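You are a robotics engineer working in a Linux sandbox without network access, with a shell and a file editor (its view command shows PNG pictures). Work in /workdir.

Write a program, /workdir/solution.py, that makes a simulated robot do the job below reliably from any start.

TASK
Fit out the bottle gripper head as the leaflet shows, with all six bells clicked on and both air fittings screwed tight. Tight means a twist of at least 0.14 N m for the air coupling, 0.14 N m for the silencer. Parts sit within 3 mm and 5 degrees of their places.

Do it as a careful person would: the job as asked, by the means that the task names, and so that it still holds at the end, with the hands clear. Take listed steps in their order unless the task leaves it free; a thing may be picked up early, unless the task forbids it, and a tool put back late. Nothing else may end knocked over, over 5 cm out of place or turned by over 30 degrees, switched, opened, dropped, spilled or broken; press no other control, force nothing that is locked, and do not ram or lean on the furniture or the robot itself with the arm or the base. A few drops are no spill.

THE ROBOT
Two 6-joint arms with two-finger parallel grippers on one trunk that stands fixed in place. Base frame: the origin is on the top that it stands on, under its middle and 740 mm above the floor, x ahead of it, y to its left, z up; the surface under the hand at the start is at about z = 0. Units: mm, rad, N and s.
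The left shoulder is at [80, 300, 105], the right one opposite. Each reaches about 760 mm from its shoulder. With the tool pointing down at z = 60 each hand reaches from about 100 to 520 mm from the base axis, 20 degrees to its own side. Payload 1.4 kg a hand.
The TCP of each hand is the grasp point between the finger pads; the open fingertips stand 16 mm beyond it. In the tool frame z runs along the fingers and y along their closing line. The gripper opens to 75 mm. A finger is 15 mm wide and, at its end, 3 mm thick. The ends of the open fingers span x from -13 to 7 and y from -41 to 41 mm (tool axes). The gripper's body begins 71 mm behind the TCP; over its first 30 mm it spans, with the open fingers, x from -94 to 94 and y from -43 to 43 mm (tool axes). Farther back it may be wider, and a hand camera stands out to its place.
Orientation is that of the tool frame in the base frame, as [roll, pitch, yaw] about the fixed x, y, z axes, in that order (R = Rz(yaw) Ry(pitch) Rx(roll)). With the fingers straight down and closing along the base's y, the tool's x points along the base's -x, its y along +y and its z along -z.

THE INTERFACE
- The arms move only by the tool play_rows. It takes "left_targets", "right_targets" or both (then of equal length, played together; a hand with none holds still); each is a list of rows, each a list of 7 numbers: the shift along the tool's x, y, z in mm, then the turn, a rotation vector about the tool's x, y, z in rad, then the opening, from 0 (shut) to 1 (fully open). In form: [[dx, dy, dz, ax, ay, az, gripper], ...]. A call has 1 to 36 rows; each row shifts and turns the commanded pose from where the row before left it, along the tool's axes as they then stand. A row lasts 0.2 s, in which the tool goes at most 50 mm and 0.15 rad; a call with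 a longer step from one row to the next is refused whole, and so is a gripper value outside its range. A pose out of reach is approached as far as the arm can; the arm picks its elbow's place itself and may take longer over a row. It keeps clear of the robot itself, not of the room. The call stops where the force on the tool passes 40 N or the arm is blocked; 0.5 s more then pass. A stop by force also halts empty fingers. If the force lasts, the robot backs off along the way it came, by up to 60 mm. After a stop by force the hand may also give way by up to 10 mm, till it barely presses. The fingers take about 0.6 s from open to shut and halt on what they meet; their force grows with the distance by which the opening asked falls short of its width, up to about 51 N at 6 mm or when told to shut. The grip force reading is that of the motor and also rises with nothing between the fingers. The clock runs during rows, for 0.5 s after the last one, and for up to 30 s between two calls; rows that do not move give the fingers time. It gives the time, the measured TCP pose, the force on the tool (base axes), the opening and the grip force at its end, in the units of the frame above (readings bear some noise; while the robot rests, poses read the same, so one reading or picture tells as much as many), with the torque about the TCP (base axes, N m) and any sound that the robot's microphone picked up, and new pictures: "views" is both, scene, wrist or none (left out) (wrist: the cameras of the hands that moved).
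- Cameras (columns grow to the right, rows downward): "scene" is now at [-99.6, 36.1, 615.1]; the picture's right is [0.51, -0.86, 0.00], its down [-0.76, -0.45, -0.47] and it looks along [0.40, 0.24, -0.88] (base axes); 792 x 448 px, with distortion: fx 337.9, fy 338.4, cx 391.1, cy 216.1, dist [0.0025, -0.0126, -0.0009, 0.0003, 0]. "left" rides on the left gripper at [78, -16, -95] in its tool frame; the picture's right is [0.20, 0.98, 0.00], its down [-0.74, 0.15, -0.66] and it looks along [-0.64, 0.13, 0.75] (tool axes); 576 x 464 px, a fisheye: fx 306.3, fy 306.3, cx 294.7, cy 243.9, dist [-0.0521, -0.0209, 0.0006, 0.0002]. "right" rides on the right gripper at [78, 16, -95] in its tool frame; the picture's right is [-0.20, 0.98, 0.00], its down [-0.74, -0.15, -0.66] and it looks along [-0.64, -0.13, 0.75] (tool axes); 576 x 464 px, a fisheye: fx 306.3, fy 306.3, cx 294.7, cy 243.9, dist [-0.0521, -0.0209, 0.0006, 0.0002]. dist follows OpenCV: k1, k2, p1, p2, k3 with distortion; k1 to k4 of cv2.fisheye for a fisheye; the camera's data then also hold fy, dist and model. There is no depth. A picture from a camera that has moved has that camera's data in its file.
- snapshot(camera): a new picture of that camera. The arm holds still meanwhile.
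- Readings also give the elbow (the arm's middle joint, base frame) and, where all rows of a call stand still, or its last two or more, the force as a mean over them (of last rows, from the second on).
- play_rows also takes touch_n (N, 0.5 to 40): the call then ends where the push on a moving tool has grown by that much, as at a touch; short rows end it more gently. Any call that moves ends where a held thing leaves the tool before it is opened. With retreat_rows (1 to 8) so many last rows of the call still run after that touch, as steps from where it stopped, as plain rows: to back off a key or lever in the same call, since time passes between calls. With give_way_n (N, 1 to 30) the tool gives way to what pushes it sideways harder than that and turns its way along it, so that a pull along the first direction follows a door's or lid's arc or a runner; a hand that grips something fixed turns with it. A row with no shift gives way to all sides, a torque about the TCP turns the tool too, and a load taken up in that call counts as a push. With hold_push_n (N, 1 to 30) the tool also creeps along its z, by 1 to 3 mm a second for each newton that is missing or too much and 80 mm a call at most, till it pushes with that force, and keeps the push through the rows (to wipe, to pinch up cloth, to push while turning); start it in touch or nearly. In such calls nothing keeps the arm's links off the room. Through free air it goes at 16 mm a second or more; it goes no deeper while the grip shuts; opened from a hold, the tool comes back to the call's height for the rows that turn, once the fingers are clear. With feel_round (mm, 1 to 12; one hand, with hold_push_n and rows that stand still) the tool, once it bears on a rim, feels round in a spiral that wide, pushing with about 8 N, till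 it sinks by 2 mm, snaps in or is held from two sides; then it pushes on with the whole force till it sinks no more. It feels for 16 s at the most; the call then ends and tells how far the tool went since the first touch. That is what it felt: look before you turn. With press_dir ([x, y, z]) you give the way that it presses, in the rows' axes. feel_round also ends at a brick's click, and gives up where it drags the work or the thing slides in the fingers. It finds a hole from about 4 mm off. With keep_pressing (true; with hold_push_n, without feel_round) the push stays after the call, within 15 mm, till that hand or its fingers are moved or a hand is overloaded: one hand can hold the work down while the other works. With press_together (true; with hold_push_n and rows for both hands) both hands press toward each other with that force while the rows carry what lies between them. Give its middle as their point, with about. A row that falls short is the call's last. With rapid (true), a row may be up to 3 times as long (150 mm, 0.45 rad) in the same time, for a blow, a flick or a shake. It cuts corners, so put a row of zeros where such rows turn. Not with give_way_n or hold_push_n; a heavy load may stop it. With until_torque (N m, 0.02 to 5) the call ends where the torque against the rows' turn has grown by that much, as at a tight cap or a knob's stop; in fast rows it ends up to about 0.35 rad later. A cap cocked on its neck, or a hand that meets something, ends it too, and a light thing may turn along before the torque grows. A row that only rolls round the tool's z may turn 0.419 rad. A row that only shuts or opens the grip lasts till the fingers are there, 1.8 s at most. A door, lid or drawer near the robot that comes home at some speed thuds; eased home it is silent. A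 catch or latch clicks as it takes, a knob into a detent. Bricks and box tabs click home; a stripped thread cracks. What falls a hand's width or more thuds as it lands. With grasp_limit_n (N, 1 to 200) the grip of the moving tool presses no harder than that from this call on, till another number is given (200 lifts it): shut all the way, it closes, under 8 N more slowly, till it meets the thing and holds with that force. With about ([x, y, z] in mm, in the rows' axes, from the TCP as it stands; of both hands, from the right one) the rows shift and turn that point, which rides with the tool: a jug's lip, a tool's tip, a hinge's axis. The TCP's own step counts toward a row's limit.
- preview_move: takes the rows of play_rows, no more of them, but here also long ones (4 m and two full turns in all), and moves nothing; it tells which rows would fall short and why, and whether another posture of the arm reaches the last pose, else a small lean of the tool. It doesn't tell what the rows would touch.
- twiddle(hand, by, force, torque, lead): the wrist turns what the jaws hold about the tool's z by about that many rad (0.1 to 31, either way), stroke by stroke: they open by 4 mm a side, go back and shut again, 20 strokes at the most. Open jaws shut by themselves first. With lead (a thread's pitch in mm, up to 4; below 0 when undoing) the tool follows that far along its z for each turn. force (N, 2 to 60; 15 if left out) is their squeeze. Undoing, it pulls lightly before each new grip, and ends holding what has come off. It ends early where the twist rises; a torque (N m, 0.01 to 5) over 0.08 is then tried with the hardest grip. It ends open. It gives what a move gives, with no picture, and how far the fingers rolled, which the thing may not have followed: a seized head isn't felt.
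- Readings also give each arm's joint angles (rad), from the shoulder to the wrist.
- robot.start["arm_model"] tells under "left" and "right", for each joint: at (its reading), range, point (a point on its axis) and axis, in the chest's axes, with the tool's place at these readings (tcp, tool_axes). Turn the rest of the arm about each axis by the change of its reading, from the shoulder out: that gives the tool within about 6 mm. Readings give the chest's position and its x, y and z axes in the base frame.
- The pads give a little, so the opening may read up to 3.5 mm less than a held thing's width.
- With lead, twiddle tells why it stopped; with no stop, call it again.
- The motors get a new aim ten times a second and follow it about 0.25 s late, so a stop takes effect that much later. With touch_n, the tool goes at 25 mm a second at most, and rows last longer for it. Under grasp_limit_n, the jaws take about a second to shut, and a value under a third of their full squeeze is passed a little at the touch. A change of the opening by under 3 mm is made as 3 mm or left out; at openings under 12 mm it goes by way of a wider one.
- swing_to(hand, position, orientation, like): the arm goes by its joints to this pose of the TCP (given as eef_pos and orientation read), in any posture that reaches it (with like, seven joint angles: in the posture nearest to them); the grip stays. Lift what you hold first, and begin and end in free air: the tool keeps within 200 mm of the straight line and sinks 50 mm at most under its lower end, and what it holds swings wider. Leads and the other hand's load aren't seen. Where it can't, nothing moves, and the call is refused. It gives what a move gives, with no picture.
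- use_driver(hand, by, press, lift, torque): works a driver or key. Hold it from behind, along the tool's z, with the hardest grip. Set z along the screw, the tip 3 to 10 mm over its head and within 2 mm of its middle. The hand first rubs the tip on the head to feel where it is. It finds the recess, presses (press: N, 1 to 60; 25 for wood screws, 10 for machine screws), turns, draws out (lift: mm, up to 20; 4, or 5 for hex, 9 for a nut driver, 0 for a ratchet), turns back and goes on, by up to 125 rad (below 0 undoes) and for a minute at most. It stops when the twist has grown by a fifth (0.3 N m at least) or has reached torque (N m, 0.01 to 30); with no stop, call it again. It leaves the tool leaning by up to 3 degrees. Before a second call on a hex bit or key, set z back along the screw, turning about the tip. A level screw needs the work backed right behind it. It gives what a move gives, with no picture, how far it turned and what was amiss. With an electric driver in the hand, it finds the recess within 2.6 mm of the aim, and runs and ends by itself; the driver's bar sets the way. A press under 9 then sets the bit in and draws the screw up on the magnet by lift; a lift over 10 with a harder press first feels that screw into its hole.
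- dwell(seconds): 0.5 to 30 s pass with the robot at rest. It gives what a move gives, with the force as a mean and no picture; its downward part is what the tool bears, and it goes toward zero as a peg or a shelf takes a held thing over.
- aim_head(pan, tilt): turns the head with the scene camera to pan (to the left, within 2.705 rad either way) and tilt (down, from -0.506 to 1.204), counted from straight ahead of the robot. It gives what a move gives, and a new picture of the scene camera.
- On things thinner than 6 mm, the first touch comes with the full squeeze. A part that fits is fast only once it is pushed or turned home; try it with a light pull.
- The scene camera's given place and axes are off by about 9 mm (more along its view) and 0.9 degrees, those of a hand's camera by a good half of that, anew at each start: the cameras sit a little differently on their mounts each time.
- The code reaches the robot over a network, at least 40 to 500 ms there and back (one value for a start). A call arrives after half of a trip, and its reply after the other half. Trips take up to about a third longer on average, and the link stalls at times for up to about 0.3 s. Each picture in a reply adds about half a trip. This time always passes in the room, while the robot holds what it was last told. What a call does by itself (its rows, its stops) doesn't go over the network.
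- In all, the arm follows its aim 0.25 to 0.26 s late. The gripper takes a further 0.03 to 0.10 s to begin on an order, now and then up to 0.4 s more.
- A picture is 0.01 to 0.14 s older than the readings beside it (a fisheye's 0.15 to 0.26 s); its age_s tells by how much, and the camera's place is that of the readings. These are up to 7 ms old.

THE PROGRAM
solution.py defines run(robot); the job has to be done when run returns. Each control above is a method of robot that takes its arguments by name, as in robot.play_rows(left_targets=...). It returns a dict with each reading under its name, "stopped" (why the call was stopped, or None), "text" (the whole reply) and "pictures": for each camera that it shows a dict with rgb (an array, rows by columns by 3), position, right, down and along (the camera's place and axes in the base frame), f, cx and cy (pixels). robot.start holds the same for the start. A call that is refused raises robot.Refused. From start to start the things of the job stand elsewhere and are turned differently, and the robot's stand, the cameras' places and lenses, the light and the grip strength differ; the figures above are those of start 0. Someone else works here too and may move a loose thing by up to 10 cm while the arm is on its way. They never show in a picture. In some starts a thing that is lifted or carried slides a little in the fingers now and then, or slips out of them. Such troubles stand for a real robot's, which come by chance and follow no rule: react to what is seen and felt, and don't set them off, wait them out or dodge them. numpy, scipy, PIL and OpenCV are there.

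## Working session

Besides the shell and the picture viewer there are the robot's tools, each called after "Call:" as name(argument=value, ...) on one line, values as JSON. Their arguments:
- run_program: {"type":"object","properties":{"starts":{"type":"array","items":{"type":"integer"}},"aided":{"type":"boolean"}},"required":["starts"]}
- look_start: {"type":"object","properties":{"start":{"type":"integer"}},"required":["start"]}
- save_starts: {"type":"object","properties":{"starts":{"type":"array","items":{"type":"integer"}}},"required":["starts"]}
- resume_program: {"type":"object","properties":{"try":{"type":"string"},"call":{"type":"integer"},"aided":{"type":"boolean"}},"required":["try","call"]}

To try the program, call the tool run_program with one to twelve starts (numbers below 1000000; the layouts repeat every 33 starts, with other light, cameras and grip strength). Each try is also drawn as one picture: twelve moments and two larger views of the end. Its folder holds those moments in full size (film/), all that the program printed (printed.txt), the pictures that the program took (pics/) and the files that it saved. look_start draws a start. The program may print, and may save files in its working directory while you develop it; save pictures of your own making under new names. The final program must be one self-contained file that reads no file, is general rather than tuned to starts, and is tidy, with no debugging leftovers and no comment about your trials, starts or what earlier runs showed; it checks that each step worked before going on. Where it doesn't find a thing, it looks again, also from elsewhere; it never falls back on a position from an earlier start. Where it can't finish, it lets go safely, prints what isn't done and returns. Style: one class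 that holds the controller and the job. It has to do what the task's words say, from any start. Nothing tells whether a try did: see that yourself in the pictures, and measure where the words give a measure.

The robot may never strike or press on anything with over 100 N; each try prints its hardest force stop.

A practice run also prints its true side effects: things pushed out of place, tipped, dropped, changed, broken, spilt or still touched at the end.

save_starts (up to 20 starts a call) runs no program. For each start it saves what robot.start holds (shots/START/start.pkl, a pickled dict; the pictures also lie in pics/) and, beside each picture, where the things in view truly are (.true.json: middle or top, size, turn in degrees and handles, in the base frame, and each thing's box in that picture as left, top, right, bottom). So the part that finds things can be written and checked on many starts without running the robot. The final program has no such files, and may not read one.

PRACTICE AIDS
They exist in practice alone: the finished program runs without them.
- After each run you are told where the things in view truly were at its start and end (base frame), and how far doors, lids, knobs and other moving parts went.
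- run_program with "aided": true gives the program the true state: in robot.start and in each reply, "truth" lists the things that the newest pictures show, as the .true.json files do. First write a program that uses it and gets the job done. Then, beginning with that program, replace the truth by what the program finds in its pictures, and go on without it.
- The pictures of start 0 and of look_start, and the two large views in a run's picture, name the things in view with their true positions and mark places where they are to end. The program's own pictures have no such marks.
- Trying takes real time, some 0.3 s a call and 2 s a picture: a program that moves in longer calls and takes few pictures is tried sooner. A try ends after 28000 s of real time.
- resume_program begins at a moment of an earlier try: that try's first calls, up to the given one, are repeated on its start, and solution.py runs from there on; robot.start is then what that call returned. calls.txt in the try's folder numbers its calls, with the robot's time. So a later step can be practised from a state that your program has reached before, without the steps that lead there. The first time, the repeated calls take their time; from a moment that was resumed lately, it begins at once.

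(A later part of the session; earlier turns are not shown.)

```bash
cd /workdir && cat src/f_job.py
```

```text
    def holding(self, hand):
        return self.reply[hand + "_width"] > 1.2 and self.reply[hand + "_finger_force"] > 2.5

    def see_held(self, view):
        """Measures how the part lies in the fingers; it may have slid or swung since it was gripped."""
        kind, tool = self.held.kind, self.tool(view.hand)
        pads = inverse(self.held.pose) @ pose((0, 0, PAD))

        def fit(swing, covariance):
            T = tool @ hinge(1, swing, (0, 0, PAD)) @ inverse(pads)
            return fit_part(view, kind, T, seen_from(pads, covariance), squash=self.held.how.squash)

        firm = fit(0, spread(0.8, 0.6))
        fits = [firm, fit(0, spread([4, 1, 4], [1.5, 7, 2]))]
        if not any(fit and fit.score > 0.55 for fit in fits):
            fits += [fit(swing, spread([6, 1, 6], [1.5, 7, 2])) for swing in np.arange(-4, 5) * 0.3]
        best = max(filter(None, fits), key=lambda fit: fit.score + 0.05 * (fit is firm), default=None)
        say('  held', [f and round(float(f.score), 2) for f in fits], best and twist(inverse(pads) @ inverse(self.held.pose) @ inverse(tool) @ best.pose @ pads) * [1, 1, 1, 57, 57, 57])  #dev
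        if not best or best.score < 0.45:
            return False
        self.held.pose = inverse(tool) @ best.pose
        return True

    # ------------------------------------------------------------ planning

    def cheapest(self, hand, T, opening, room, straight):
        """For tool poses (..., choices, 4, 4): the cost and pose of the best choice."""
        cost = self.rate(hand, T.reshape(-1, 4, 4), opening, room, straight).reshape(T.shape[:-2])
        return cost.min(-1), np.take_along_axis(T, cost.argmin(-1)[..., None, None, None], -3)[..., 0, :, :]

    def grips(self, hand, thing):
        """For each lean, the cost and tool pose of the best grip on a thing; a finger fits into a bore only leaning outward."""
        how = grasp_for(thing.kind, thing.pose)
        if standing(thing.pose):
            T = pose(thing.pose[:3, 3]) @ standing_grips(hand, thing.kind, YAWS, LEANS[:, None])
        else:
            T = lying_grips(thing.kind, thing.pose, LEANS)
        cost, T = self.cheapest(hand, T, wide_open(how), self.room(hand, thing), 14)
        return np.where(how.aside * LEANS < 0, np.inf, cost) + 3 * (hand != self.working) + 4 * thing.tries, T

    def fits(self, hand, kind, place):
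        """For each lean, the cost and tool pose of the best way to seat a part; a fitting needs room to turn."""
        facts = PART[kind]
        T = pose(carry(self.plate, place + [0, 0, facts.seat])) @ standing_grips(hand, kind, YAWS, LEANS[:, None])
        cost = self.rate(hand, T.reshape(-1, 4, 4), facts.upright.width + 10, self.room(hand, socket=place), facts.depth + 13)
        cost = cost.reshape(T.shape[:2])
        cost[(LEANS < -0.3) | (LEANS > 0.6) | (facts.upright.aside * LEANS < 0)] = np.inf
        if kind in PORTS:
            cost = np.min([np.mean([np.roll(cost, k, 1) for k in range(n + 1)], 0) + 24 / n for n in range(2, 8)], 0)
        return cost.min(1), T[np.arange(len(T)), cost.argmin(1)]

    def open_places(self, kind):
        if kind in PORTS:
            return [PORTS[kind]] * (kind not in self.fitted)
        return [place for place, stage in zip(SOCKETS, self.stages) if stage == LAYERS.index(kind)]

    def free_spots(self, thing, hands, count=40):
        """Free places on the table for a thing that suit these hands best."""
        spots = bench_spots(self.plate, 25, 90)
        gap = clearance(self.room(hands[0], thing), np.insert(spots, 3, 0, 1)[:, None]) - PART[thing.kind].radius
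        awkward = sum(abs(np.linalg.norm(spots - shoulder(hand), axis=1) - 370) for hand in hands)
        awkward -= 2 * np.minimum(gap, 90) + np.minimum(inland(self.plate, spots), 260)
        return spots[[k for k in np.argsort(awkward) if gap[k] > 20][:count]]

    def plan(self, kind):
        """The cheapest next carry for such a part: to its place if it can, or else to a better spot."""
        things = [thing for thing in self.things if thing.kind == kind]
        fits = {hand: [(place, *self.fits(hand, kind, place)) for place in self.open_places(kind)] for hand in SIDE}
        grips = [(hand, thing, *self.grips(hand, thing)) for thing in things for hand in SIDE]
        plans = []

        def best():
            return min((plan for plan in plans if np.isfinite(plan.cost)), key=lambda plan: plan.cost, default=None)

        for hand, thing, cost, T in grips:
            for place, fit_cost, goal in fits[hand] if standing(thing.pose) else ():
                k = np.argmin(cost + fit_cost)
                total = cost[k] + fit_cost[k] - np.linalg.norm(goal[k, :3, 3] - shoulder(hand)) / 40
                plans.append(errand(total, hand, thing, PART[kind].upright, T[k], goal[k], place))
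        if not best() or best().cost > 8:
            seating = {hand: np.min([cost for _, cost, _ in fits[hand]], 0) for hand in SIDE}
            for hand, thing, cost, T in sorted(grips, key=lambda grip: grip[2].min())[:2]:
                if np.isfinite(cost.min()):
                    plans += self.plans_aside(hand, thing, cost, T, seating)
        for way in self.plans_out, self.plans_clearing:
            for thing in sorted(things, key=lambda thing: thing.tries):
                if not best():
                    plans += way(thing)
        return best()

    def plans_aside(self, hand, thing, grip_cost, grip, seating):
        """Ways to set a thing down where it can be seated from; one that lies is stood up, or first laid ready."""
        kind, how, plans = thing.kind, grasp_for(thing.kind, thing.pose), []
        mounter = min(SIDE, key=lambda other: seating[other].min())
        spots = self.free_spots(thing, [hand, mounter])
        onward = np.full(len(spots), 40.0)
        for other in SIDE:
            leans = np.isfinite(seating[other])
            if leans.any():
                yaws = np.arctan2(*(spots - shoulder(other))[:, 1::-1].T)[:, None, None] + [-1, -0.5, 0, 0.5, 1]
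                T = pose(spots)[:, None, None] @ standing_grips(other, kind, yaws, LEANS[leans, None])
                cost = self.cheapest(other, T, wide_open(PART[kind].upright), self.room(other, thing), 14)[0]
                onward = np.minimum(onward, (cost + seating[other][leans]).min(1))
        onward += 60 * (np.linalg.norm((spots - middle(thing))[:, :2], axis=1) < 40) * standing(thing.pose)
        room = self.room(hand, thing)
        ready = self.free_spots(thing, [hand])[:20]
        for k in [k for k in np.argsort(grip_cost) if np.isfinite(grip_cost[k])]:
            in_hand = inverse(grip[k]) @ thing.pose
            tilts = tilt(leaning(0.0, LEANS) @ in_hand)
            if tilts.min() < (0.6 if kind == "pin" else 0.3):
                T = set_downs(kind, in_hand, spots, YAWS[::2], leaning(0.0, LEANS[np.argmin(tilts)]))
                cost = self.rate(hand, T.reshape(-1, 4, 4), wide_open(how), room, 14).reshape(T.shape[:2]) + onward[:, None]
            elif len(plans) < 2:
                T = set_downs(kind, in_hand, ready, YAWS, grip[k])
                again = lying_grips(kind, T @ in_hand, LEANS[-1:])[:, :, 0, 0]
                cost = 50 + sum(self.rate(hand, A.reshape(-1, 4, 4), wide_open(how), room, 14) for A in (T, again))
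            else:
                continue
            plans.append(errand(grip_cost[k] + cost.min(), hand, thing, how, grip[k], T.reshape(-1, 4, 4)[cost.argmin()]))
            if standing(thing.pose) and sum(np.isfinite(plan.cost) for plan in plans) == 2:
                break
        return plans

    def odd_grip(self, hand, thing, how, room):
        """The cost and tool pose of the best of many random grips: rolled, high, off-centre and barely open ones too."""
        draw, count, point = self.random.uniform, 100000, grip_point(how, thing.pose)
        if standing(thing.pose):
            yaw = np.arctan2(*(point - shoulder(hand))[1::-1]) + 2.3 * draw(-1, 1, count) ** 3
        else:
            yaw = np.arctan2(*thing.pose[1::-1, 2]) + np.pi / 2 * (how is not PART[thing.kind].across)
            yaw += np.pi * (draw(size=count) > 0.5) + 0.3 * draw(-1, 1, count) ** 3
        roll, lift, shift = 0.65 * draw(-1, 1, count) ** 3, draw(0, 3, count), draw((-3, 0, -3), (6, 0, 0), (count, 3))
        T = leaning(yaw, draw(-0.8, 1.2, count)) @ hinge(2, roll) @ pose(shift)
        T[:, :3, 3] += point + np.outer(lift, (0, 0, 1))
        q = self.aim(hand, T)
        some = np.flatnonzero(leeway(q) > 0.03)[:5000]
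        if len(some):
            some = some[clearance(room, self.balls(hand, T[some], q[some], how.width + 11)) > 0.6][:900]
        cost = self.rate(hand, T[some], how.width + 11, room, 10, 0.4) if len(some) else np.zeros(0)
        cost += (roll[some] / 0.12) ** 2 + lift[some] / 2 + ((shift[some] / 3) ** 2).sum(1)
        return (cost.min(), T[some[cost.argmin()]]) if len(some) else (np.inf, None)

    def plans_out(self, thing, keep_free=None):
        """Ways to draw a thing from a far or cramped spot, or from among some balls, to a free one."""
        plans = []
        for hand, how in product(SIDE, odd_grasps(thing.kind, thing.pose)):
            room = self.room(hand, thing)
            grip_cost, grip = self.odd_grip(hand, thing, how, room)
            if np.isfinite(grip_cost):
                spots = self.free_spots(thing, [hand], 150)
                spots = spots[np.linalg.norm(spots - middle(thing), axis=1) > 70]
                if keep_free is not None:
                    spots = spots[(np.linalg.norm(spots[:, None] + [0, 0, 40] - keep_free[:, :3], axis=2) - keep_free[:, 3]).min(1) > 60]
                T = set_downs(thing.kind, inverse(grip) @ thing.pose, spots, YAWS, grip).reshape(-1, 4, 4)
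                cost = self.rate(hand, T, how.width + 11, room, 10, 0.9) + np.repeat(np.arange(len(spots)) / 30, len(YAWS))
                plans += [errand(grip_cost + cost[k], hand, thing, how, grip, T[k], opening=how.width + 11) for k in np.argsort(cost)[:1]]
        return plans

    def plans_clearing(self, thing):
        """Ways to move something that stands in the way to a thing."""
        plans = []
        for hand, how in product(SIDE, odd_grasps(thing.kind, thing.pose)):
            cost, grip = self.odd_grip(hand, thing, how, self.room(hand, *self.things))
            if np.isfinite(cost):
                path = self.ascents(hand, grip[None], 10)[0]
                swept = self.balls(hand, path, self.aim(hand, path), wide_open(how)).reshape(-1, 4)
                for other in self.things:
                    gap = np.linalg.norm(swept[:, :3] - middle(other), axis=1) - swept[:, 3]
                    if other is not thing and gap.min() < 1.4 * PART[other.kind].radius + 5:
                        plans += self.plans_out(other, swept)
        return plans
```

```bash
cd /workdir && cat src/g_job.py src/z_run.py build.py ed.py
```

```text
    # ------------------------------------------------------------ handling

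    def has_room(self, hand, T, opening, room, straight):
        return np.isfinite(self.rate(hand, T[None], opening, room, straight, 0.25)[0])

    def pick(self, plan):
        """Looks at a thing from close by and takes it about as planned; False if it is elsewhere."""
        hand, thing, how, T, opening = plan.hand, plan.thing, plan.how, plan.grip, plan.opening
        kind, planned = thing.kind, thing.pose
        self.rise(hand)
        self.opening[hand] = opening
        self.approach(hand, T, 14, 3)
        view = self.look(hand)
        self.survey(view)
        fit = fit_part(view, kind, thing.pose, on_table(thing.pose, 6), self.room(hand, thing), 0.15)
        say('  pick', fit and (round(float(fit.score), 2), fit.pose[:3, 3] - planned[:3, 3]))  #dev
        if not fit or fit.score < 0.55 or np.linalg.norm(fit.pose[:3, 3] - planned[:3, 3]) > 15:
            if thing.tries > 1:
                self.forget(thing)
                self.suspect(middle(thing), 60, 2.0)
            return False
        thing.pose = fit.pose
        turn = 0 if standing(planned) else np.angle((fit.pose[:2, 2] @ [1, 1j]) / (planned[:2, 2] @ [1, 1j]))
        T = hinge(2, turn, grip_point(how, thing.pose)) @ pose(-grip_point(how, planned)) @ T
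        if not self.has_room(hand, T, opening, self.room(hand, thing), 10):
            return False
        self.move(hand, [above(T, 14), above(T, 6)], 15)
        self.move(hand, [T])
        self.settle(hand, T, 2.0)
        width = self.grip(hand, how.shut)
        say('  grip', width, self.reply[hand + '_finger_force'], twist(inverse(T) @ self.tool(hand))[:3])  #dev
        if not self.holding(hand) or abs(width - how.squash * how.width) > 4:
            raise RuntimeError(f"the fingers missed a {kind}")
        in_hand = inverse(self.tool(hand)) @ thing.pose
        in_hand = in_hand @ hinge(2, np.arctan2(-in_hand[1, 0], in_hand[1, 1]))
        in_hand[1, 3] -= carry(inverse(self.tool(hand)), grip_point(how, thing.pose))[1] + SIDE[hand] * how.aside
        self.held = Record(kind=kind, pose=in_hand, how=how)
        self.forget(thing)
        T, away = self.tool(hand), out_from_under(self.plate, middle(thing), PART[kind].radius + 5)
        if away.any():
            self.move(hand, [above(T, 4), pose(away) @ above(T, 6)], 6)
        self.move(hand, [pose(away) @ above(T, 14)])
        return True

    def let_go(self, hand, opening, lift):
        """Opens the fingers and lifts them clear."""
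        self.held = None
        self.grip(hand, opening)
        self.move(hand, [above(self.tool(hand), lift)])

    def put_down(self, hand, T):
        """Sets the held part on the table at about this tool pose."""
        kind, opening = self.held.kind, self.held.how.width + 11
        self.approach(hand, T, 14, 3)
        view = self.look(hand)
        self.see_held(view)
        self.survey(view)
        T = above(T, -carry(T @ self.held.pose, np.vstack(hoops(kind)))[:, 2].min())
        if not self.has_room(hand, T, opening, self.room(hand), 10):
            raise RuntimeError(f"there is no room to set a {kind} down")
        self.move(hand, [above(T, 14), above(T, 6)], 15)
        self.glide(hand, [above(T, -2)], 4, touch_n=5)
        rep(self, hand, T, 'down')  #dev
        if self.height(hand, T) > 7:
            raise RuntimeError(f"a {kind} does not come down to the table")
        rest = self.tool(hand) @ self.held.pose
        if tilt(rest) < 0.7:
            rest = pose(rest[:3, 3] * [1, 1, 0])
        self.things.append(Record(kind=kind, pose=rest, distance=300.0, tries=0))
        self.let_go(hand, opening, 14)

    def set_aside(self, hand):
        """Sets the held part down on a free spot: standing if it can, or else lying."""
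        kind, tilts = self.held.kind, tilt(leaning(0.0, LEANS) @ self.held.pose)
        lean = LEANS[np.argmin(tilts if tilts.min() < 0.3 else abs(tilts - np.pi / 2) + 0.3 * abs(LEANS))]
        T = set_downs(kind, self.held.pose, self.free_spots(self.held, [hand]), YAWS[::2], leaning(0.0, lean)).reshape(-1, 4, 4)
        self.put_down(hand, T[np.argmin(self.rate(hand, T, wide_open(self.held.how), self.room(hand), 14))])

    # ------------------------------------------------------------ fitting

    def line_up(self, hand, place, T):
        """Brings the held part over its place by eye; gives the tool's pose for the part seated."""
        facts = PART[self.held.kind]
        for _ in range(3):
            view = self.look(hand)
            plate = self.see_plate(view)
            say('  plate', plate is not None and carry(inverse(self.plate) @ plate, place + [0, 0, 50]) - place - [0, 0, 50])  #dev
            self.see_held(view)
            part_pose = righted(self.tool(hand) @ self.held.pose)
            part_pose[:3, 3] = carry(self.plate if plate is None else plate, place + [0, 0, facts.seat])
            T = part_pose @ inverse(self.held.pose)
            miss = twist(inverse(self.tool(hand)) @ above(T, facts.depth + 13))
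            held, self.held = self.held, None
            fine, self.held = self.has_room(hand, T, facts.upright.width + 10, self.room(hand, socket=place), facts.depth + 13), held
            if not fine:
                raise RuntimeError(f"a {held.kind} has slid too far in the fingers")
            if np.linalg.norm(miss[:3]) < 8 and np.linalg.norm(miss[3:]) < 0.1:
                break
            self.move(hand, [above(T, facts.depth + 13)])
        for height in 8, 4, 2.5, 1.5:
            self.move(hand, [above(T, facts.depth + height)])
            if height < 8 and np.linalg.norm((self.tool(hand) - T)[:2, 3]) < 1.2:
                break
        rep(self, hand, above(T, facts.depth + 3), 'over')  #dev
        return T

    def height(self, hand, T):
        return self.tool(hand)[2, 3] - T[2, 3]

    def lower(self, hand, T):
        """Lowers the held part gently into its place; False if it catches on the way."""
        facts = PART[self.held.kind]
        for _ in range(5):
            before = self.height(hand, T)
            self.glide(hand, [above(T, max(facts.rest - 2, min(before, facts.depth) - 22))], 5, touch_n=6)
            rep(self, hand, T, 'lower')  #dev
            if not self.holding(hand) or not facts.rest + 2.5 < self.height(hand, T) < before - 1:
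                break
        return self.holding(hand) and self.height(hand, T) < 8

    def insert(self, hand, place, T):
        """Puts the held part in its place, feeling for the way if it catches; gives the tool's seated pose."""
        kind, facts = self.held.kind, PART[self.held.kind]
        self.approach(hand, T, facts.depth + 13, 2)
        for attempt in range(3):
            T = self.line_up(hand, place, T)
            if self.lower(hand, T):
                return T
            if (attempt or kind != "pin") and self.holding(hand):
                self.play(hand, rest=4, feel_round=4, hold_push_n=8, press_dir=(-T[2, :3]).tolist())
                say(self.reply['text'][-300:]); rep(self, hand, T, 'felt')  #dev
                if self.height(hand, T) < 8:
                    return above(self.tool(hand), -self.height(hand, T))
            if not self.holding(hand):
                break
            self.move(hand, [above(self.tool(hand), facts.depth + 13 - self.height(hand, T))])
        raise RuntimeError(f"a {kind} does not go in")

    def press(self, hand):
        """Pushes down, harder and harder, till something snaps, and takes the push off again."""
        start, pushed = self.tool(hand), 0.0
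        while not self.snapped and pushed < 30 and self.reply[hand + "_wrist_force"][2] < 31:
            step = 3.0 if pushed else 8.0
            if self.play(hand, [above(self.reading(hand), -step)]):
                return
            pushed += step
            rep(self, hand, start, 'press')  #dev
        self.play(hand, [above(self.reading(hand), pushed + self.height(hand, start))])
        rep(self, hand, start, 'eased')  #dev

    def click(self, hand, T):
        """Clicks the held bell on; if the fingers slide on it, presses it home by its funnel."""
        top = above(self.tool(hand) @ self.held.pose, -self.height(hand, T)) @ pose((0, 0, PART["bell"].height))
        self.held = None
        self.press(hand)
        self.let_go(hand, PART["bell"].upright.width + 10, PART["bell"].depth + 6 - self.height(hand, T))
        for _ in range(2):
            if not self.snapped:
                over = pose(top[:3, 3] + [0, 0, 16] - carry(T, (0, 0, PAD))) @ T
                self.opening[hand] = 36
                self.move(hand, [above(over, 5)])
                self.move(hand, [over])
                self.glide(hand, [above(over, -30)], 5, touch_n=6)
                rep(self, hand, over, 'funnel')  #dev
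                self.press(hand)
                self.move(hand, [above(over, 5)])
        return self.snapped

    def screw(self, hand, place, T):
        """Screws the held fitting down in strokes, then slowly till the twist shows that it is tight."""
        kind, axis = self.held.kind, carry(T @ self.held.pose, (0, 0, 0))
        opening, self.held = PART[kind].upright.width + 10, None

        def turned(angles, height):
            return hinge(2, angles, axis + [0, 0, height]) @ pose(-axis) @ T

        def twist_read():
            return self.reply[hand + "_torque"][2]

        angles = np.arange(-16, 17) * 0.132
        poses = turned(angles, 0)
        q = self.aim(hand, poses)
        free = leeway(q) > LEEWAY
        free[free] = clearance(self.room(hand, socket=place), self.balls(hand, poses[free], q[free], opening)) > 4
        last = max([-1, *np.flatnonzero(~free[:15])]) + 1
        first = min([last + 16, *np.flatnonzero(~free[17:]) + 17]) - 1
        stroke, idle, total, stiff = angles[last:16][::-1], [], 0.0, False
        say('  stroke', angles[first], angles[last])  #dev
        self.play(hand, [above(self.reading(hand), -3)])
        while total < 45:
            self.grip(hand, 0, 32 if stiff else 22)
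            if stiff:
                twists = []
                for angle in np.linspace(angles[first], angles[last], 2 * (first - last) + 1)[2:14]:
                    if self.glide(hand, turned([angle], 0)):
                        break
                    twists.append(twist_read() - np.clip(np.median(idle or [0.06]), 0, 0.15))
                    if sum(t > TIGHT for t in twists) >= 2:
                        break
                say('  twists', np.array(twists))  #dev
                if sum(t > TIGHT for t in twists) >= 2 or sum(t > 0.7 * TIGHT for t in twists) >= 5:
                    self.let_go(hand, opening, 40)
                    return True
                stiff = False
            else:
                start = self.tool(hand)
                stiff = self.glide(hand, turned(stroke, max(3.5 - 0.3 * total, -0.5)), until_torque=0.15)
                rep(self, hand, turned(angles[last], 0), 'stroke %.1f' % total)  #dev
                idle += [twist_read()] * (not stiff)
                stiff = stiff or twist_read() > 0.2
            now = twist(self.tool(hand) @ inverse(T))[5]
            total += max((angles[first] if len(idle) > 1 or total else 0) - now, 0.3)
            self.grip(hand, opening)
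            height = max(5 - 0.3 * total, 1)
            self.move(hand, turned(np.r_[angles[(angles > now) & (angles < angles[first])], angles[first]], height))
            self.settle(hand, turned(angles[first], height), 1.5)
            stroke = angles[last:first][::-1]
        self.let_go(hand, opening, 40)
        return False

    def sits(self, hand, kind, place):
        """Looks whether a part sits in its place; one that does not is noted as loose."""
        view = self.look(hand)
        plate = self.see_plate(view)
        base = (self.plate if plate is None else plate) @ pose(place)
        seat = above(base, PART[kind].seat)
        if kind == "pin":
            blue, a = colour_masks(view)["pin"], np.arange(36) * np.pi / 18
            stem = pixels(view, carry(seat, [(0, 0, z) for z in range(24, 35)]))
            rim = pixels(view, carry(base, np.column_stack([22 * np.cos(a), 22 * np.sin(a), 0 * a + RIM_TOP])))
            say('  sits', lookup(blue, stem).mean(), lookup(blue, rim).mean())  #dev
            if lookup(blue, stem).mean() > 0.6 and lookup(blue, rim).mean() < 0.25:
                return True
        else:
            screens = [(PORT.get(kind, SOCKET), np.array([0, 0, -PART[kind].seat]))]
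            fit = fit_part(view, kind, seat, spread([1, 1, 4], 1.5), screens=screens)
            say('  sits', fit and (round(float(fit.score), 2), twist(inverse(seat) @ fit.pose) * [1, 1, 1, 57, 57, 57]))  #dev
            if fit and fit.score > 0.5 and np.linalg.norm(fit.pose[:3, 3] - seat[:3, 3]) < 3 and tilt(fit.pose) < 0.09:
                return True
        return False

    def mount(self, hand, place, T):
        """Puts the held part in its place, makes it fast and checks it."""
        kind, facts = self.held.kind, PART[self.held.kind]
        self.snapped = False
        T = self.insert(hand, place, T)
        if kind == "bell":
            fast = self.click(hand, T)
        elif kind in PORTS:
            fast = self.screw(hand, place, T)
        else:
            fast = self.let_go(hand, facts.upright.width + (8 if facts.upright.aside else 10), facts.depth + 6) is None
        if kind in PORTS:
            self.fitted.append(kind)
        else:
            self.stages[[socket is place for socket in SOCKETS].index(True)] += 1
        if not (self.sits(hand, kind, place) and fast):
            say('  NOT SEATED?', kind, fast)  #dev

    # ------------------------------------------------------------ the leaflet's steps

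    def advance(self, kind):
        """Does one carry toward mounting a part of this kind, or looks for one."""
        self.search()
        checkpoint(self)  #dev
        plan = self.plan(kind)
        if plan is None:
            say(kind, 'no plan, missing', self.missing(kind)); things(self)  #dev
            self.park()
            self.unseen[:] = 1
        elif plan.hand != self.working:
            self.take_over(plan.hand)
        else:
            say(kind, plan.hand, 'cost %.1f' % plan.cost, plan.thing.pose[:3, 3].round(), int(np.degrees(tilt(plan.thing.pose))), '->', plan.goal[:3, 3].round() if plan.place is None else plan.place, 'lean', int(np.degrees(np.arccos(-plan.grip[2, 2]))), 't', self.reply['time'])  #dev
            plan.thing.tries += 1
            if self.pick(plan):
                if plan.place is None:
                    self.put_down(plan.hand, plan.goal)
                else:
                    self.mount(plan.hand, plan.place, plan.goal)

    def recover(self):
        """After a mishap: frees the hand, lifts it, and looks for what it has lost."""
        hand = self.working
        if hand is None:
            return
        self.play(hand, rest=2)
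        if self.held and not self.holding(hand):
            self.held = None
            self.unseen[:] = 0.5
        if not self.held:
            self.grip(hand, self.reply[hand + "_width"] + 12)
        near = self.tool(hand)[:3, 3] * [1, 1, 0]
        clear = above(self.tool(hand), 25)
        if clear[2, 3] < CRUISING and leeway(self.aim(hand, clear)) > 0:
            self.glide(hand, [clear])
        if self.held:
            self.set_aside(hand)
        else:
            self.suspect(near, 150, 2.0)
            self.inspect(near)

    def fit_all(self, kind):
        """Mounts all parts of a kind; False if that fails time and again."""
        fruitless, troubled = 0, False
        while self.open_places(kind) and fruitless < 14:
            count = len(self.open_places(kind))
            try:
                if troubled:
                    self.recover()
                troubled = False
                self.advance(kind)
            except (RuntimeError, self.robot.Refused) as mishap:
                print("Trying again:", mishap)
                troubled = True
            fruitless = 0 if len(self.open_places(kind)) < count else fruitless + 1
        return not self.open_places(kind)

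    def work(self):
        try:
            self.find_workplace()
            things(self)  #dev
            all(self.fit_all(kind) for kind in PART)
            if self.held:
                self.recover()
            self.park()
        except (RuntimeError, self.robot.Refused) as mishap:
            print("Stopped:", mishap)
        undone = [kind for kind in PART if (min(self.stages) <= LAYERS.index(kind) if kind in LAYERS else kind not in self.fitted)]
        print("Not done: " + ", ".join(undone) if undone else "The head is fitted out.")


def run(robot):
    Job(robot).work()
"""build.py [final] [exp=file] [from=run:call]"""
import sys,glob,pickle,zlib,base64
def build(args):
    src=''.join(open(f).read() for f in sorted(glob.glob('/workdir/src/*.py')))
    if 'final' in args: return ''.join(l for l in src.splitlines(True) if not l.rstrip().endswith('#dev'))
    o=dict(a.split('=') for a in args if '=' in a); first,state=0,''
    if 'from' in o:
        r,c=o['from'].split(':'); first=int(c); S=pickle.load(open(glob.glob(f'/workdir/runs/{r}*/log.pkl')[0],'rb'))[1]
        if first not in S: print(sorted(S))
        state=base64.b64encode(zlib.compress(S[first])).decode()
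    src+=f'\n_FIRST={first}\n_STATE={state!r}\n_OUT={o.get("out","")!r}\n_CAP={o.get("cap",3000)}\n_MOST={o.get("most",25)}\n'+open('/workdir/dev.py').read()
    if 'exp' in o: src+=open('/workdir/'+o['exp']).read()
    return src
if __name__=='__main__':
    s=build(sys.argv[1:]); compile(s,'solution.py','exec'); open('/workdir/solution.py','w').write(s)
def sub(f,a,b,n=1):
    s=open('/workdir/src/'+f).read(); assert s.count(a)>=1,(f,a); assert n==0 or s.count(a)==n,(f,a,s.count(a)); open('/workdir/src/'+f,'w').write(s.replace(a,b))
def cut(f,a,b,new):
    s=open('/workdir/src/'+f).read(); i=s.index(a); j=s.index(b,i) if b else len(s); open('/workdir/src/'+f,'w').write(s[:i]+new+s[j:])
```

```bash
cd /workdir && cat dev.py off.py sh.sh crop.py calls.py p1.py; ls; ls runs | tail -40
```

```text
# ================= development hooks =================
import pickle as _pk, time as _tm, base64 as _b64, zlib as _zl, os as _os, traceback as _tb
np.set_printoptions(precision=2, suppress=True, linewidth=190)
_LOG = []
_N = [_FIRST]
_VIEW = [None]
_FITS = []
_MISHAPS = [0]
def say(*a):
    print(f'[{_N[0]}]', *a, flush=True)
def _flush():
    v = _VIEW[0]
    if v is not None and _FITS:
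        im = cv2.resize(np.clip(v.rgb, 0, 255).astype(np.uint8)[:, :, ::-1], None, fx=2, fy=2, interpolation=cv2.INTER_CUBIC)
        for uv, hits, score in _FITS:
            if score < .45: continue
            for u, h in zip(uv, hits):
                cv2.circle(im, tuple(np.rint((u + .5) * 2 - .5).astype(int).tolist()), 1, (0, 255, 0) if h else (255, 0, 255), -1)
            cv2.putText(im, '%.2f' % score, tuple((uv.mean(0) * 2).astype(int).tolist()), 0, .5, (255, 255, 0), 1)
        cv2.imwrite(f'{_OUT}fit{v.n:04d}.jpg', im, [1, 80])
    _FITS.clear()
_develop = develop
def develop(p):
    _flush(); v = _develop(p); v.n = _N[0]; _VIEW[0] = v; return v
_locate = locate
def locate(view, *a):
    f = _locate(view, *a)
    if f is not None: _FITS.append((f.uv, f.hits, f.score))
    return f
class Spy:
    def __init__(s, r): s.r = r; s.start = r.start; s.Refused = r.Refused; s.keep('start', {}, r.start)
    def keep(s, name, k, rep):
        d = {a: b for a, b in rep.items() if a != 'pictures'}
        d['pictures'] = {c: {a: b for a, b in p.items() if a != 'rgb'} for c, p in (rep.get('pictures') or {}).items()}
        _LOG.append((_N[0], name, k, d))
    def __getattr__(s, name):
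        def f(**k):
            _N[0] += 1
            if _LOG[-1][3]['time'] > _CAP or _MISHAPS[0] > _MOST: raise KeyError('cap')
            rep = getattr(s.r, name)(**k); s.keep(name, k, rep)
            if rep.get('stopped') and 'changed by as much' not in rep['stopped']: say('stopped:', rep['stopped'][:150])
            if rep.get('heard') and rep['heard']!='snap': say('heard:', rep['heard'])
            return rep
        return f
_STATES = {}
def checkpoint(job):
    _STATES[_N[0]] = _pk.dumps({k: v for k, v in job.__dict__.items() if k not in ('robot', 'reply')})
def run(robot):
    job = Job(Spy(robot)); t = _tm.process_time(); t0 = _tm.time()
    if _STATE: job.__dict__.update(_pk.loads(_zl.decompress(_b64.b64decode(_STATE)))); Job.find_workplace = lambda s: None
    try:
        (globals().get('experiment') or Job.work)(job)
    except Exception:
        print(_tb.format_exc())
    finally:
        _flush()
        _pk.dump((_LOG, _STATES), open(_OUT + 'log.pkl', 'wb'))
        say('cpu %.0f wall %.0f sim %.0f' % (_tm.process_time() - t, _tm.time() - t0, job.reply['time']))
def things(job):
    for k in PART: say(k,[(*t.pose[:3,3].round().astype(int).tolist(),int(np.degrees(tilt(t.pose))),int(t.distance)) for t in job.things if t.kind==k])
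def arms(job,h):
    e=job.errors[h]; s=np.sqrt(np.diag(job.doubt[h])); k=np.r_[[57.3]*6,1,1,1,[57.3]*3,1,1,1,[57.3]*7]
    say(h,e*k,'\n   +-',s*k)
def rep(job,h,T,tag=''):
    r=job.reply; t=job.tool(h)
    say('  ',tag,'off',(t[:3,3]-T[:3,3]).round(1),np.degrees(twist(t@inverse(T))[3:]).round(1),'F',r[h+'_wrist_force'],'Mz',r[h+'_torque'][2],'w',r[h+'_width'],r[h+'_finger_force'],r.get('heard') or '','T' if r['stopped'] else '')
_out = open(_OUT + 'say.txt', 'w')
_print = print
def say(*a):
    _print(f'[{_N[0]}]', *a, file=_out, flush=True)
def print(*a):
    say('!!', *a); _MISHAPS[0] += 1
    if 'again' not in str(a[0]): _print(f'[{_N[0]}]', _MISHAPS[0] - 1, 'mishaps;', *[str(x)[-200:] for x in a], flush=True)
"""offline: exec the dev build, rebuild views from a run"""
import build,pickle,sys
exec(build.build(['out=/tmp/']))
from tools import *
from mont import mont
def job_at(L,S,n):
    class R: start=L[n][2]; Refused=ValueError
    job=Job(R); job.__dict__.update(pickle.loads(S[max(k for k in S if k<=n)])); return job
def view_at(L,S,n):
    job=job_at(L,S,n); h=list(L[n][2]['pictures'])[0]; v=_develop(pic(L,n)); v.n=n; v.hand=h; v.angles=job.angles(h)
    v.pose=job.tool(h)@camera_mount(h,job.errors[h]); cover_gripper(v,job.tool(h),job.reply[h+'_width']); return job,v
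def draw(v,fits,k=2,half=None):
    im=cv2.resize(np.clip(v.rgb,0,255).astype(np.uint8)[:,:,::-1],None,fx=k,fy=k,interpolation=cv2.INTER_CUBIC)
    for f in fits:
        if f is None: continue
        for u,h in zip(f.uv,f.hits): cv2.circle(im,tuple(np.rint((u+.5)*k-.5).astype(int).tolist()),1,(0,255,0) if h else (255,0,255),-1)
    if half:
        c=(fits[0].uv.min(0)+fits[0].uv.max(0))/2*k; im=cv2.getRectSubPix(im,(2*half,2*half),tuple(c.tolist()))
    return im
print=_print
#!/bin/bash
awk -F'[][]' -v a=$2 -v b=$3 '$2>=a && $2<=b' runs/$1/say.txt | cut -c1-${4:-160}
import sys,os
from tools import *
from mont import mont
run=rundir(sys.argv[1]); cols=int(sys.argv[2]); mode=sys.argv[3]; L,_=load(sys.argv[1])
ims=[]
for n in sys.argv[4:]:
    raw=n.endswith('r'); n=int(n.rstrip('r'))
    f=f'{run}/fit{n:04d}.jpg'
    im=cv2.imread(f) if os.path.exists(f) and not raw else cv2.resize(pic(L,n)['rgb'][:,:,::-1],None,fx=2,fy=2,interpolation=cv2.INTER_CUBIC)
    if mode=='c': im=im[200:600,370:770].copy()
    elif mode=='m': im=cv2.resize(im[60:760,200:960],None,fx=.6,fy=.6,interpolation=cv2.INTER_AREA)
    else: im=cv2.resize(im,None,fx=.5,fy=.5,interpolation=cv2.INTER_AREA)
    cv2.putText(im,str(n),(3,16),0,.6,(0,255,255),2); ims.append(im)
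mont(ims,cols,'/workdir/v/a.png')
import sys
from tools import *
np.set_printoptions(precision=2,suppress=True,linewidth=200)
L,S=load(sys.argv[1])
for n in range(int(sys.argv[2]),int(sys.argv[3])+1):
    name,k,r=L[n]; h='left' if 'left_targets' in k else 'right'; rows=k.get(h+'_targets',[])
    print(n,h[0] if rows else name,len(rows),rows and round(rows[-1][6]*75),r[h+'_eef_pos'],np.delete(r[h+'_joint angles'],2).round(2),'w',r[h+'_width'],r[h+'_finger_force'],'F',r[h+'_wrist_force'],(r['stopped'] or '')[17:70],r.get('heard') or '')
import os; os.environ['OMP_NUM_THREADS']=os.environ['OPENBLAS_NUM_THREADS']='1'
exec(open('off.py').read())
import time
def virtual(job,verbose=False):
    out=[]; t=time.time(); n=0; slow=0
    for kind in PART:
        k=0
        while job.open_places(kind):
            t1=time.time(); p=job.plan(kind); slow=max(slow,time.time()-t1); k+=1; n+=1
            if p is None or k>12:
                out.append(f'STUCK {kind} {[t.pose[:3,3].round().tolist() for t in job.things if t.kind==kind]}'); 
                job.things=[t for t in job.things if t.kind!=kind]
                if kind in LAYERS: job.stages=[LAYERS.index(kind)+1]*6
                else: job.fitted.append(kind)
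                break
            job.working=p.hand; th=p.thing; job.things=[t for t in job.things if t is not th]
            lean=int(np.degrees(np.arccos(-p.grip[2,2])))
            if p.place is None:
                rest=p.goal@inverse(p.grip)@th.pose
                if tilt(rest)<.7: rest=pose(rest[:3,3]*[1,1,0])
                job.things.append(Record(kind=th.kind,pose=rest,distance=300,tries=0))
                if verbose or th.kind in LAYERS or p.cost>30: out.append(f'{th.kind[:2]}{p.hand[0]}{th.pose[:2,3].astype(int).tolist()}>{rest[:2,3].astype(int).tolist()}{"" if standing(rest) else "ly"} l{lean} c{p.cost:.0f}')
            else:
                if kind in PORTS: job.fitted.append(kind)
                else: job.stages[[s is p.place for s in SOCKETS].index(True)]+=1
                if verbose or p.cost>12: out.append(f'{kind[:2]}{p.hand[0]}{th.pose[:2,3].astype(int).tolist()} l{lean} c{p.cost:.0f}')
    return n,round(time.time()-t),round(slow,1),'; '.join(out)
if __name__=='__main__':
  for s in sys.argv[1:]:
    L,S=load(f'015_start{s}'); job=job_at(L,S,max(L)); print(s,*virtual(job),flush=True)
build.py
calls.py
cams5.pkl
core.py
crop.py
dev.py
dump.py
e1.py
e2.py
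e3.py
ed.py
fake.py
kin.py
lib0.py
mont.py
off.py
p1.py
par5.pkl
pics
plates.pkl
q1.py
q2.py
q3.py
q4.py
q5.py
r1.py
r2.py
r3.py
r4.py
runs
s1.py
s2.py
s3.py
s4.py
s5.py
s6.py
selfcol.pkl
sh.sh
shots
solution.py
src
src_bak1
src_bak2
src_bak3
src_bak4
st.py
start0
t1.py
t2.py
t3.py
t4.py
t5.py
t6.py
t7.py
t8.py
t9.py
tools.py
u1.py
u10.py
u2.py
u3.py
u4.py
u5.py
u6.py
u7.py
u8.py
u9.py
v
vis0.py
vis1.py
x0.py
x1.py
x2.py
x3.py
x4.py
x5.py
x6.py
x7.py
x8.py
x9.py
014_start31
014_start32
014_start7
015_start1
015_start12
015_start19
015_start2
015_start21
015_start22
015_start27
015_start28
015_start29
015_start31
015_start32
015_start7
016_start0
016_start3
016_start4
016_start5
016_start6
016_start8
017_start5
017_start6
017_start8
018_start0
018_start1
018_start12
018_start19
018_start2
018_start21
018_start22
018_start27
018_start5
018_start6
018_start7
018_start8
019_start5
019_start8
020_start5
020_start7
```

```bash
cd /workdir && for d in runs/018_*; do echo "== $d"; grep -v "^ " $d/say.txt | grep -iv "^\(pin\|sleeve\|bell\|coupling\|silencer\) \(left\|right\) cost" | grep -v "^search" | tail -12 | cut -c1-200; done | head -150
```

```text
== runs/018_start0
[645]    stroke 6.0 off [0.2 0.1 1.9] [-0.   0.   0.6] F [1.0, -0.2, 0.3] Mz 0.04 w 25.9 19.0  
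[649]    stroke 8.0 off [ 0.1 -0.2  1.9] [0.2 0.  0.8] F [1.5, -1.5, 4.2] Mz 0.04 w 25.9 18.7  
[653]    stroke 10.0 off [-0.3 -0.5  1. ] [0.2 0.  0.8] F [-1.0, 0.3, 1.2] Mz 0.07 w 26.2 18.6  
[657]    stroke 11.9 off [-1.1 -1.4  0.1] [-0.4 -0.1  0.9] F [1.9, -1.7, 4.9] Mz 0.04 w 26.2 19.6  
[661]    stroke 13.9 off [-0.4 -0.8 -0.4] [-0.4  0.3  0.9] F [1.9, -1.4, 1.5] Mz 0.02 w 25.8 20.2  
[665]    stroke 15.9 off [0.6 0.6 0.2] [-0.1 -0.   0.8] F [1.0, -0.3, 3.0] Mz 0.05 w 25.9 18.6  
[669] stopped: stopped in row 8 (left hand): the torque grew by the amount asked; the commanded pose is now the measured one
[669]    stroke 17.8 off [-2.  -0.1  0.4] [ 0.1  0.2 60.5] F [-0.7, 0.3, 0.1] Mz -0.15 w 26.2 19.2  T
[678]   twists [0.23 0.23 0.14 0.22 0.41 0.5 ]
[681]   sits (0.85, array([ 0.26, -0.42, -0.64,  0.11,  0.22, -0.  ]))
[683] !! The head is fitted out.
[683] cpu 78 wall 1677 sim 1193
== runs/018_start1
[580]    stroke 6.0 off [-0.  -0.   2.3] [ 0.1 -0.   0.7] F [-0.2, -1.3, 4.0] Mz 0.07 w 26.1 19.8  
[584]    stroke 8.0 off [0.6 0.7 1.3] [-0.1 -0.4  0.6] F [0.7, -0.5, 3.7] Mz 0.06 w 26.4 20.1  
[588]    stroke 10.0 off [-0.1 -0.3  1.5] [ 0.2 -0.1  0.9] F [0.8, 0.0, 4.0] Mz 0.03 w 25.7 19.4  
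[593]    stroke 11.9 off [-0.  -0.2  0.7] [ 0.2 -0.1  0.3] F [0.6, -0.1, 3.4] Mz 0.02 w 25.7 20.0  
[597]    stroke 13.9 off [ 0.1  0.1 -0.4] [ 0.2 -0.2  0.7] F [1.1, -1.0, -0.7] Mz 0.03 w 26.4 19.4  
[601]    stroke 15.9 off [-0.1 -0.2 -0.2] [0.4 0.2 1. ] F [0.1, 0.5, -0.4] Mz 0.02 w 26.1 19.6  
[605] stopped: stopped in row 8 (right hand): the torque grew by the amount asked; the commanded pose is now the measured one
[605]    stroke 17.8 off [-0.2  0.   0.5] [-0.4  0.1 60.3] F [0.8, 0.2, -0.2] Mz -0.18 w 25.7 21.2  T
[612]   twists [0.17 0.2  0.33 0.3 ]
[615]   sits (0.92, array([ 0.2 , -0.29, -0.09,  0.09, -0.1 , -0.  ]))
[617] !! The head is fitted out.
[617] cpu 67 wall 1623 sim 1163
== runs/018_start12
[576]    stroke 7.3 off [1.4 0.1 2.1] [ 0.4 -0.2  0.9] F [1.2, 1.0, 0.9] Mz 0.01 w 26.0 19.6  
[580]    stroke 9.2 off [1.7 0.8 1.2] [ 0.1 -0.4  0.8] F [2.6, 0.5, -0.2] Mz 0.05 w 26.4 19.6  
[584]    stroke 11.0 off [0.9 0.5 0.8] [ 0.1 -0.5  0.7] F [2.5, -2.0, 2.2] Mz 0.06 w 26.0 19.6  
[589]    stroke 12.8 off [ 0.4 -0.6  0.4] [-0.1  0.1  0.9] F [1.8, 1.2, 0.2] Mz 0.05 w 26.4 18.9  
[593]    stroke 14.7 off [1.5 1.2 0.2] [ 0.4 -0.2  0.8] F [-2.0, 0.9, -1.0] Mz 0.02 w 25.6 20.1  
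[597]    stroke 16.5 off [1.2 0.6 0.2] [-0.  -0.1  0.4] F [1.8, -0.4, -0.2] Mz 0.03 w 26.4 19.6  
[602] stopped: stopped in row 4 (right hand): the torque grew by the amount asked; the commanded pose is now the measured one
[602]    stroke 18.3 off [-0.4 -0.1  0.7] [-0.1 -0.2 85.5] F [-0.2, -1.4, 0.7] Mz -0.12 w 25.6 20.0  T
[611]   twists [0.22 0.31 0.22 0.18 0.08 0.3 ]
[614]   sits (0.89, array([ 0.06, -0.23, -0.51,  0.03, -0.11, -0.  ]))
[616] !! The head is fitted out.
[616] cpu 77 wall 1542 sim 1097
== runs/018_start19
[638]    stroke 6.0 off [ 0.1 -0.1  2. ] [-0.3  0.1  0.7] F [-1.1, 0.7, 1.3] Mz 0.04 w 26.0 19.1  
[642]    stroke 8.0 off [ 0.  -0.4  1.5] [-0.5  0.1  0.6] F [1.8, -1.8, 1.9] Mz 0.02 w 25.8 19.0  
[646]    stroke 10.0 off [0.4 0.2 1.3] [-0.6  0.1  1. ] F [1.2, -1.4, 3.7] Mz 0.04 w 26.2 19.4  
[650]    stroke 11.9 off [ 0.  -0.4 -0.1] [-0.4  0.3  0.6] F [0.8, -1.2, 2.4] Mz 0.07 w 26.2 19.8  
[654]    stroke 13.9 off [ 0.2 -0.3  0.4] [ 0.1 -0.1  0.7] F [1.1, -1.1, 3.6] Mz 0.03 w 25.8 18.6  
[659]    stroke 15.9 off [ 0.2 -0.   0.5] [-0.2  0.2  0.6] F [-1.3, 1.2, -0.2] Mz 0.03 w 26.0 18.9  
[663] stopped: stopped in row 9 (left hand): the torque grew by the amount asked; the commanded pose is now the measured one
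[663]    stroke 17.8 off [-1.4  0.2 -0. ] [ 0.  -0.1 59.5] F [1.6, -0.1, -0.3] Mz -0.11 w 26.2 19.2  T
[672]   twists [0.11 0.09 0.2  0.2  0.3  0.38]
[675]   sits (0.93, array([ 0.23, -0.38, -0.5 , -0.09,  0.25, -0.  ]))
[677] !! The head is fitted out.
[677] cpu 88 wall 1615 sim 1222
== runs/018_start2
[668]    stroke 6.0 off [1.5 0.4 2.7] [0.2 0.2 0.6] F [-1.3, -1.0, 1.8] Mz 0.06 w 25.8 18.0  
[674]    stroke 8.0 off [0.8 0.1 1.4] [-0.3  0.   0.6] F [-1.1, 1.0, -0.2] Mz 0.06 w 25.8 19.2  
[678]    stroke 10.0 off [ 0.7 -0.6  1.2] [ 0.3 -0.4  0.6] F [1.7, -0.1, 3.6] Mz 0.06 w 26.1 20.1  
[682]    stroke 12.0 off [ 0.8 -0.3  0.3] [-0.1 -0.3  0.7] F [0.0, 0.5, 0.4] Mz 0.05 w 26.4 20.4  
[687]    stroke 13.9 off [ 0.1 -0.2  0.4] [-0.2 -0.3  0.7] F [-1.1, 1.2, -0.7] Mz 0.05 w 25.8 20.3  
[691]    stroke 15.9 off [ 1.1 -0.1 -0.8] [-0.3  0.   0.7] F [1.2, -0.9, 0.9] Mz 0.03 w 25.8 21.7  
[696] stopped: stopped in row 8 (left hand): the torque grew by the amount asked; the commanded pose is now the measured one
[696]    stroke 17.9 off [ 0.2 -0.8  0.6] [-0.3  0.1 65.8] F [0.8, 1.2, -0.4] Mz -0.15 w 26.1 19.9  T
[705]   twists [0.12 0.18 0.24 0.35 0.43]
[708]   sits (0.78, array([ 0.31, -0.45, -0.87,  0.13,  0.19,  0.  ]))
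[710] !! The head is fitted out.
[710] cpu 79 wall 1792 sim 1304
== runs/018_start21
[623]    stroke 6.0 off [-1.3 -0.4  2.3] [0.1 0.2 1. ] F [0.8, 0.9, 2.0] Mz 0.04 w 25.9 19.0  
[628]    stroke 8.0 off [-1.5  0.4  1.1] [0.2 0.1 0.7] F [-3.3, 0.7, 0.4] Mz 0.02 w 25.8 18.3  
[633]    stroke 10.0 off [-1.3  0.7  0.6] [-0.  -0.   0.7] F [-3.0, 0.2, -0.3] Mz 0.01 w 26.2 19.3  
[638]    stroke 11.9 off [-1.2  0.9  0.7] [0.3 0.1 0.9] F [0.4, 1.0, 4.9] Mz 0.04 w 26.3 19.0  
[643]    stroke 13.9 off [-1.4  0.8  0.1] [-0.   0.1  0.9] F [-1.8, 0.6, 0.1] Mz 0.03 w 25.9 18.3  
[648]    stroke 15.9 off [-1.3 -0.  -0.1] [ 0.1 -0.2  0.7] F [-2.8, 0.0, -0.2] Mz 0.02 w 25.8 17.8  
[653] stopped: stopped in row 8 (right hand): the torque grew by the amount asked; the commanded pose is now the measured one
[653]    stroke 17.8 off [-2.6  0.8  0.4] [ 0.5 -0.2 63.8] F [-1.6, -0.6, -0.3] Mz -0.15 w 26.2 18.5  T
[662]   twists [0.2  0.12 0.2  0.26 0.46]
[665]   sits (0.92, array([ 0.05, -0.48, -0.58, -0.  ,  0.  , -0.  ]))
[667] !! The head is fitted out.
[667] cpu 87 wall 1612 sim 1195
== runs/018_start22
[701]    stroke 6.0 off [ 0.1 -0.1  2.1] [ 0.  -0.1  0.6] F [1.8, 0.3, 2.3] Mz 0.03 w 26.4 20.7  
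[708]    stroke 8.0 off [-0.1 -0.5  2.1] [-0.1  0.2  0.4] F [-1.9, -1.3, 1.4] Mz 0.03 w 26.2 20.5  
[713]    stroke 10.0 off [-0.  -0.5  0.7] [-0.1 -0.2  0.6] F [-1.7, -1.1, -0.1] Mz 0.03 w 25.9 21.3  
[718]    stroke 12.0 off [ 0.  -0.1  1. ] [-0.2 -0.1  0.7] F [0.2, -0.7, 1.7] Mz 0.01 w 25.9 20.4  
[723]    stroke 13.9 off [ 0.5 -1.1  0.4] [-0.2 -0.3  0.8] F [2.8, 0.6, 3.1] Mz 0.05 w 26.4 18.4  
[730]    stroke 15.9 off [ 0.4 -0.1 -0.6] [-0.1  0.   0.3] F [-0.1, 0.2, -0.4] Mz 0.0 w 26.2 20.0  
[734] stopped: stopped in row 8 (right hand): the torque grew by the amount asked; the commanded pose is now the measured one
[734]    stroke 17.9 off [-1.6 -1.1  1.5] [-0.2 -0.2 65. ] F [-1.2, -0.9, 0.3] Mz -0.2 w 25.9 20.4  T
[744]   twists [0.22 0.26 0.24 0.19 0.09 0.08 0.3 ]
[747]   sits (0.98, array([ 0.2 , -0.56, -0.54,  0.26,  0.18, -0.  ]))
[749] !! The head is fitted out.
[749] cpu 97 wall 1731 sim 1175
== runs/018_start27
[231] pin right cost 24.2 [ 221. -257.   -0.] 0 -> [ 293. -576.   35.] lean 36 t 409.2
[235]   pick (0.91, array([-0.34, -0.7 , -0.38]))
[241]   grip 0.0 40.9 [-34.66  -1.06 -48.88]
[241] !! Trying again: the fingers missed a pin
[244] pin right cost 25.0 [ 220. -257.   -1.] 0 -> [ 293. -575.   32.] lean 41 t 429.9
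[248]   pick (0.87, array([ 0.09,  0.11, -0.1 ]))
[254]   grip 0.0 40.8 [-49.89  -1.6  -55.57]
[254] !! Trying again: the fingers missed a pin
[255] !! Traceback (most recent call last):
KeyError: 'cap'

[255] cpu 78 wall 598 sim 448
== runs/018_start5
[589]    stroke 6.0 off [-0.2 -0.8  2.6] [-0.3  0.   0.4] F [2.4, -3.2, 4.2] Mz 0.06 w 26.3 19.6  
[595]    stroke 8.0 off [-0.5 -1.7  1.7] [-0.9  0.3  0.6] F [-1.2, 1.0, 0.9] Mz 0.02 w 25.7 20.2  
[599]    stroke 10.0 off [-0.5 -1.9  1.5] [-0.6  0.1  0.1] F [-0.4, -0.7, -0.7] Mz 0.05 w 25.7 20.1  
[605]    stroke 12.0 off [-0.5 -1.4  0.2] [-0.6  0.2  1. ] F [-2.8, 2.2, 0.5] Mz 0.06 w 26.1 20.3  
[610]    stroke 13.9 off [ 0.  -0.9  0.4] [-0.1 -0.1  0.6] F [0.1, -0.6, 0.3] Mz 0.05 w 26.3 19.9  
[615]    stroke 15.9 off [-0.2 -1.1  0.1] [-0.3 -0.1  0.5] F [1.7, -3.0, 2.6] Mz -0.02 w 25.9 19.7  
[620] stopped: stopped in row 7 (left hand): the torque grew by the amount asked; the commanded pose is now the measured one
[620]    stroke 17.9 off [-0.5 -1.4  0.5] [-0.4  0.1 69.8] F [1.2, -0.7, -0.8] Mz -0.16 w 25.6 20.1  T
[630]   twists [0.25 0.21 0.1  0.14 0.35 0.57]
[633]   sits (0.93, array([ 0.23, -0.01,  0.07, -0.05, -0.14, -0.  ]))
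[635] !! The head is fitted out.
[635] cpu 74 wall 1639 sim 1145
== runs/018_start6
[636]    stroke 6.0 off [ 0.4 -1.   2.2] [-0.3  0.1  0.7] F [-2.2, 0.5, -1.1] Mz 0.06 w 25.7 19.4  
[641]    stroke 8.0 off [0.9 0.3 1.8] [-0.4 -0.3  1. ] F [0.9, -0.5, 2.2] Mz 0.05 w 26.2 19.1  
[645]    stroke 10.0 off [ 0.3 -1.1  1.4] [-0.   0.2  0.5] F [-3.0, 0.3, 2.2] Mz 0.03 w 26.4 19.2  
[650]    stroke 11.9 off [-0.5 -1.3  0.9] [-0.4 -0.3  0.8] F [1.6, -2.4, 5.7] Mz 0.07 w 26.2 19.3  
[654]    stroke 13.9 off [ 0.  -0.6 -0.3] [ 0.3 -0.1  0.5] F [-2.3, 2.6, -0.7] Mz 0.05 w 25.8 20.4  
[658]    stroke 15.9 off [ 1.1  0.5 -0.7] [-0.1 -0.2  0.6] F [-3.4, 2.4, -1.0] Mz 0.05 w 26.2 18.9  
[662] stopped: stopped in row 7 (left hand): the torque grew by the amount asked; the commanded pose is now the measured one
[662]    stroke 17.9 off [-1.8 -1.   1.8] [-0.3  0.1 67. ] F [0.9, -1.3, 1.9] Mz -0.11 w 26.4 19.2  T
[669]   twists [0.24 0.24 0.5  0.48]
[672]   sits (0.79, array([ 0.39, -0.  , -0.33, -0.26,  0.22,  0.  ]))
[674] !! The head is fitted out.
[674] cpu 83 wall 1776 sim 1316
== runs/018_start7
[318] sleeve right cost 6.0 [ 587. -111.    1.] 0 -> [-41.26 -82.52   0.  ] lean 29 t 457.3
[322]   pick (0.97, array([-3.03,  1.85, -0.07]))
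[328]   grip 9.9 60.0 [-0.71  1.35 -0.76]
[328] !! Trying again: the fingers missed a sleeve
[331] sleeve right cost 9.7 [ 608. -410.    1.] 0 -> [-41.26 -82.52   0.  ] lean 29 t 473.4
[335]   pick (0.93, array([-5.49,  5.14, -0.16]))
[341]   grip 9.3 60.3 [-1.22  1.85  0.06]
[341] !! Trying again: the fingers missed a sleeve
[342] !! Traceback (most recent call last):
KeyError: 'cap'

[342] cpu 51 wall 767 sim 488
== runs/018_start8
[593]    stroke 6.0 off [-0.  -0.1  2.9] [ 0.  -0.1  0.9] F [-0.7, 0.7, 2.7] Mz 0.03 w 25.8 20.6  
[598]    stroke 8.0 off [-0.5 -0.3  1.9] [-0.1  0.2  1. ] F [-1.5, 2.4, 1.8] Mz 0.07 w 25.8 20.3  
[603]    stroke 10.0 off [-0.3 -0.1  0.9] [ 0.3 -0.   0.8] F [-0.2, 1.0, -0.2] Mz 0.06 w 26.2 20.3  
[607]    stroke 11.9 off [-0.2 -0.3  0.3] [-0.  -0.   0.8] F [-0.9, 1.4, 1.1] Mz 0.02 w 26.2 19.5  
[612]    stroke 13.9 off [-0.4 -0.2  0.5] [-0.4  0.5  0.9] F [-0.5, 1.3, 3.3] Mz 0.05 w 25.8 21.9  
[617]    stroke 15.9 off [-0.2 -0.1  0.2] [-0.2  0.3  1.1] F [-0.4, 0.1, 0.2] Mz 0.04 w 26.2 20.6  
```

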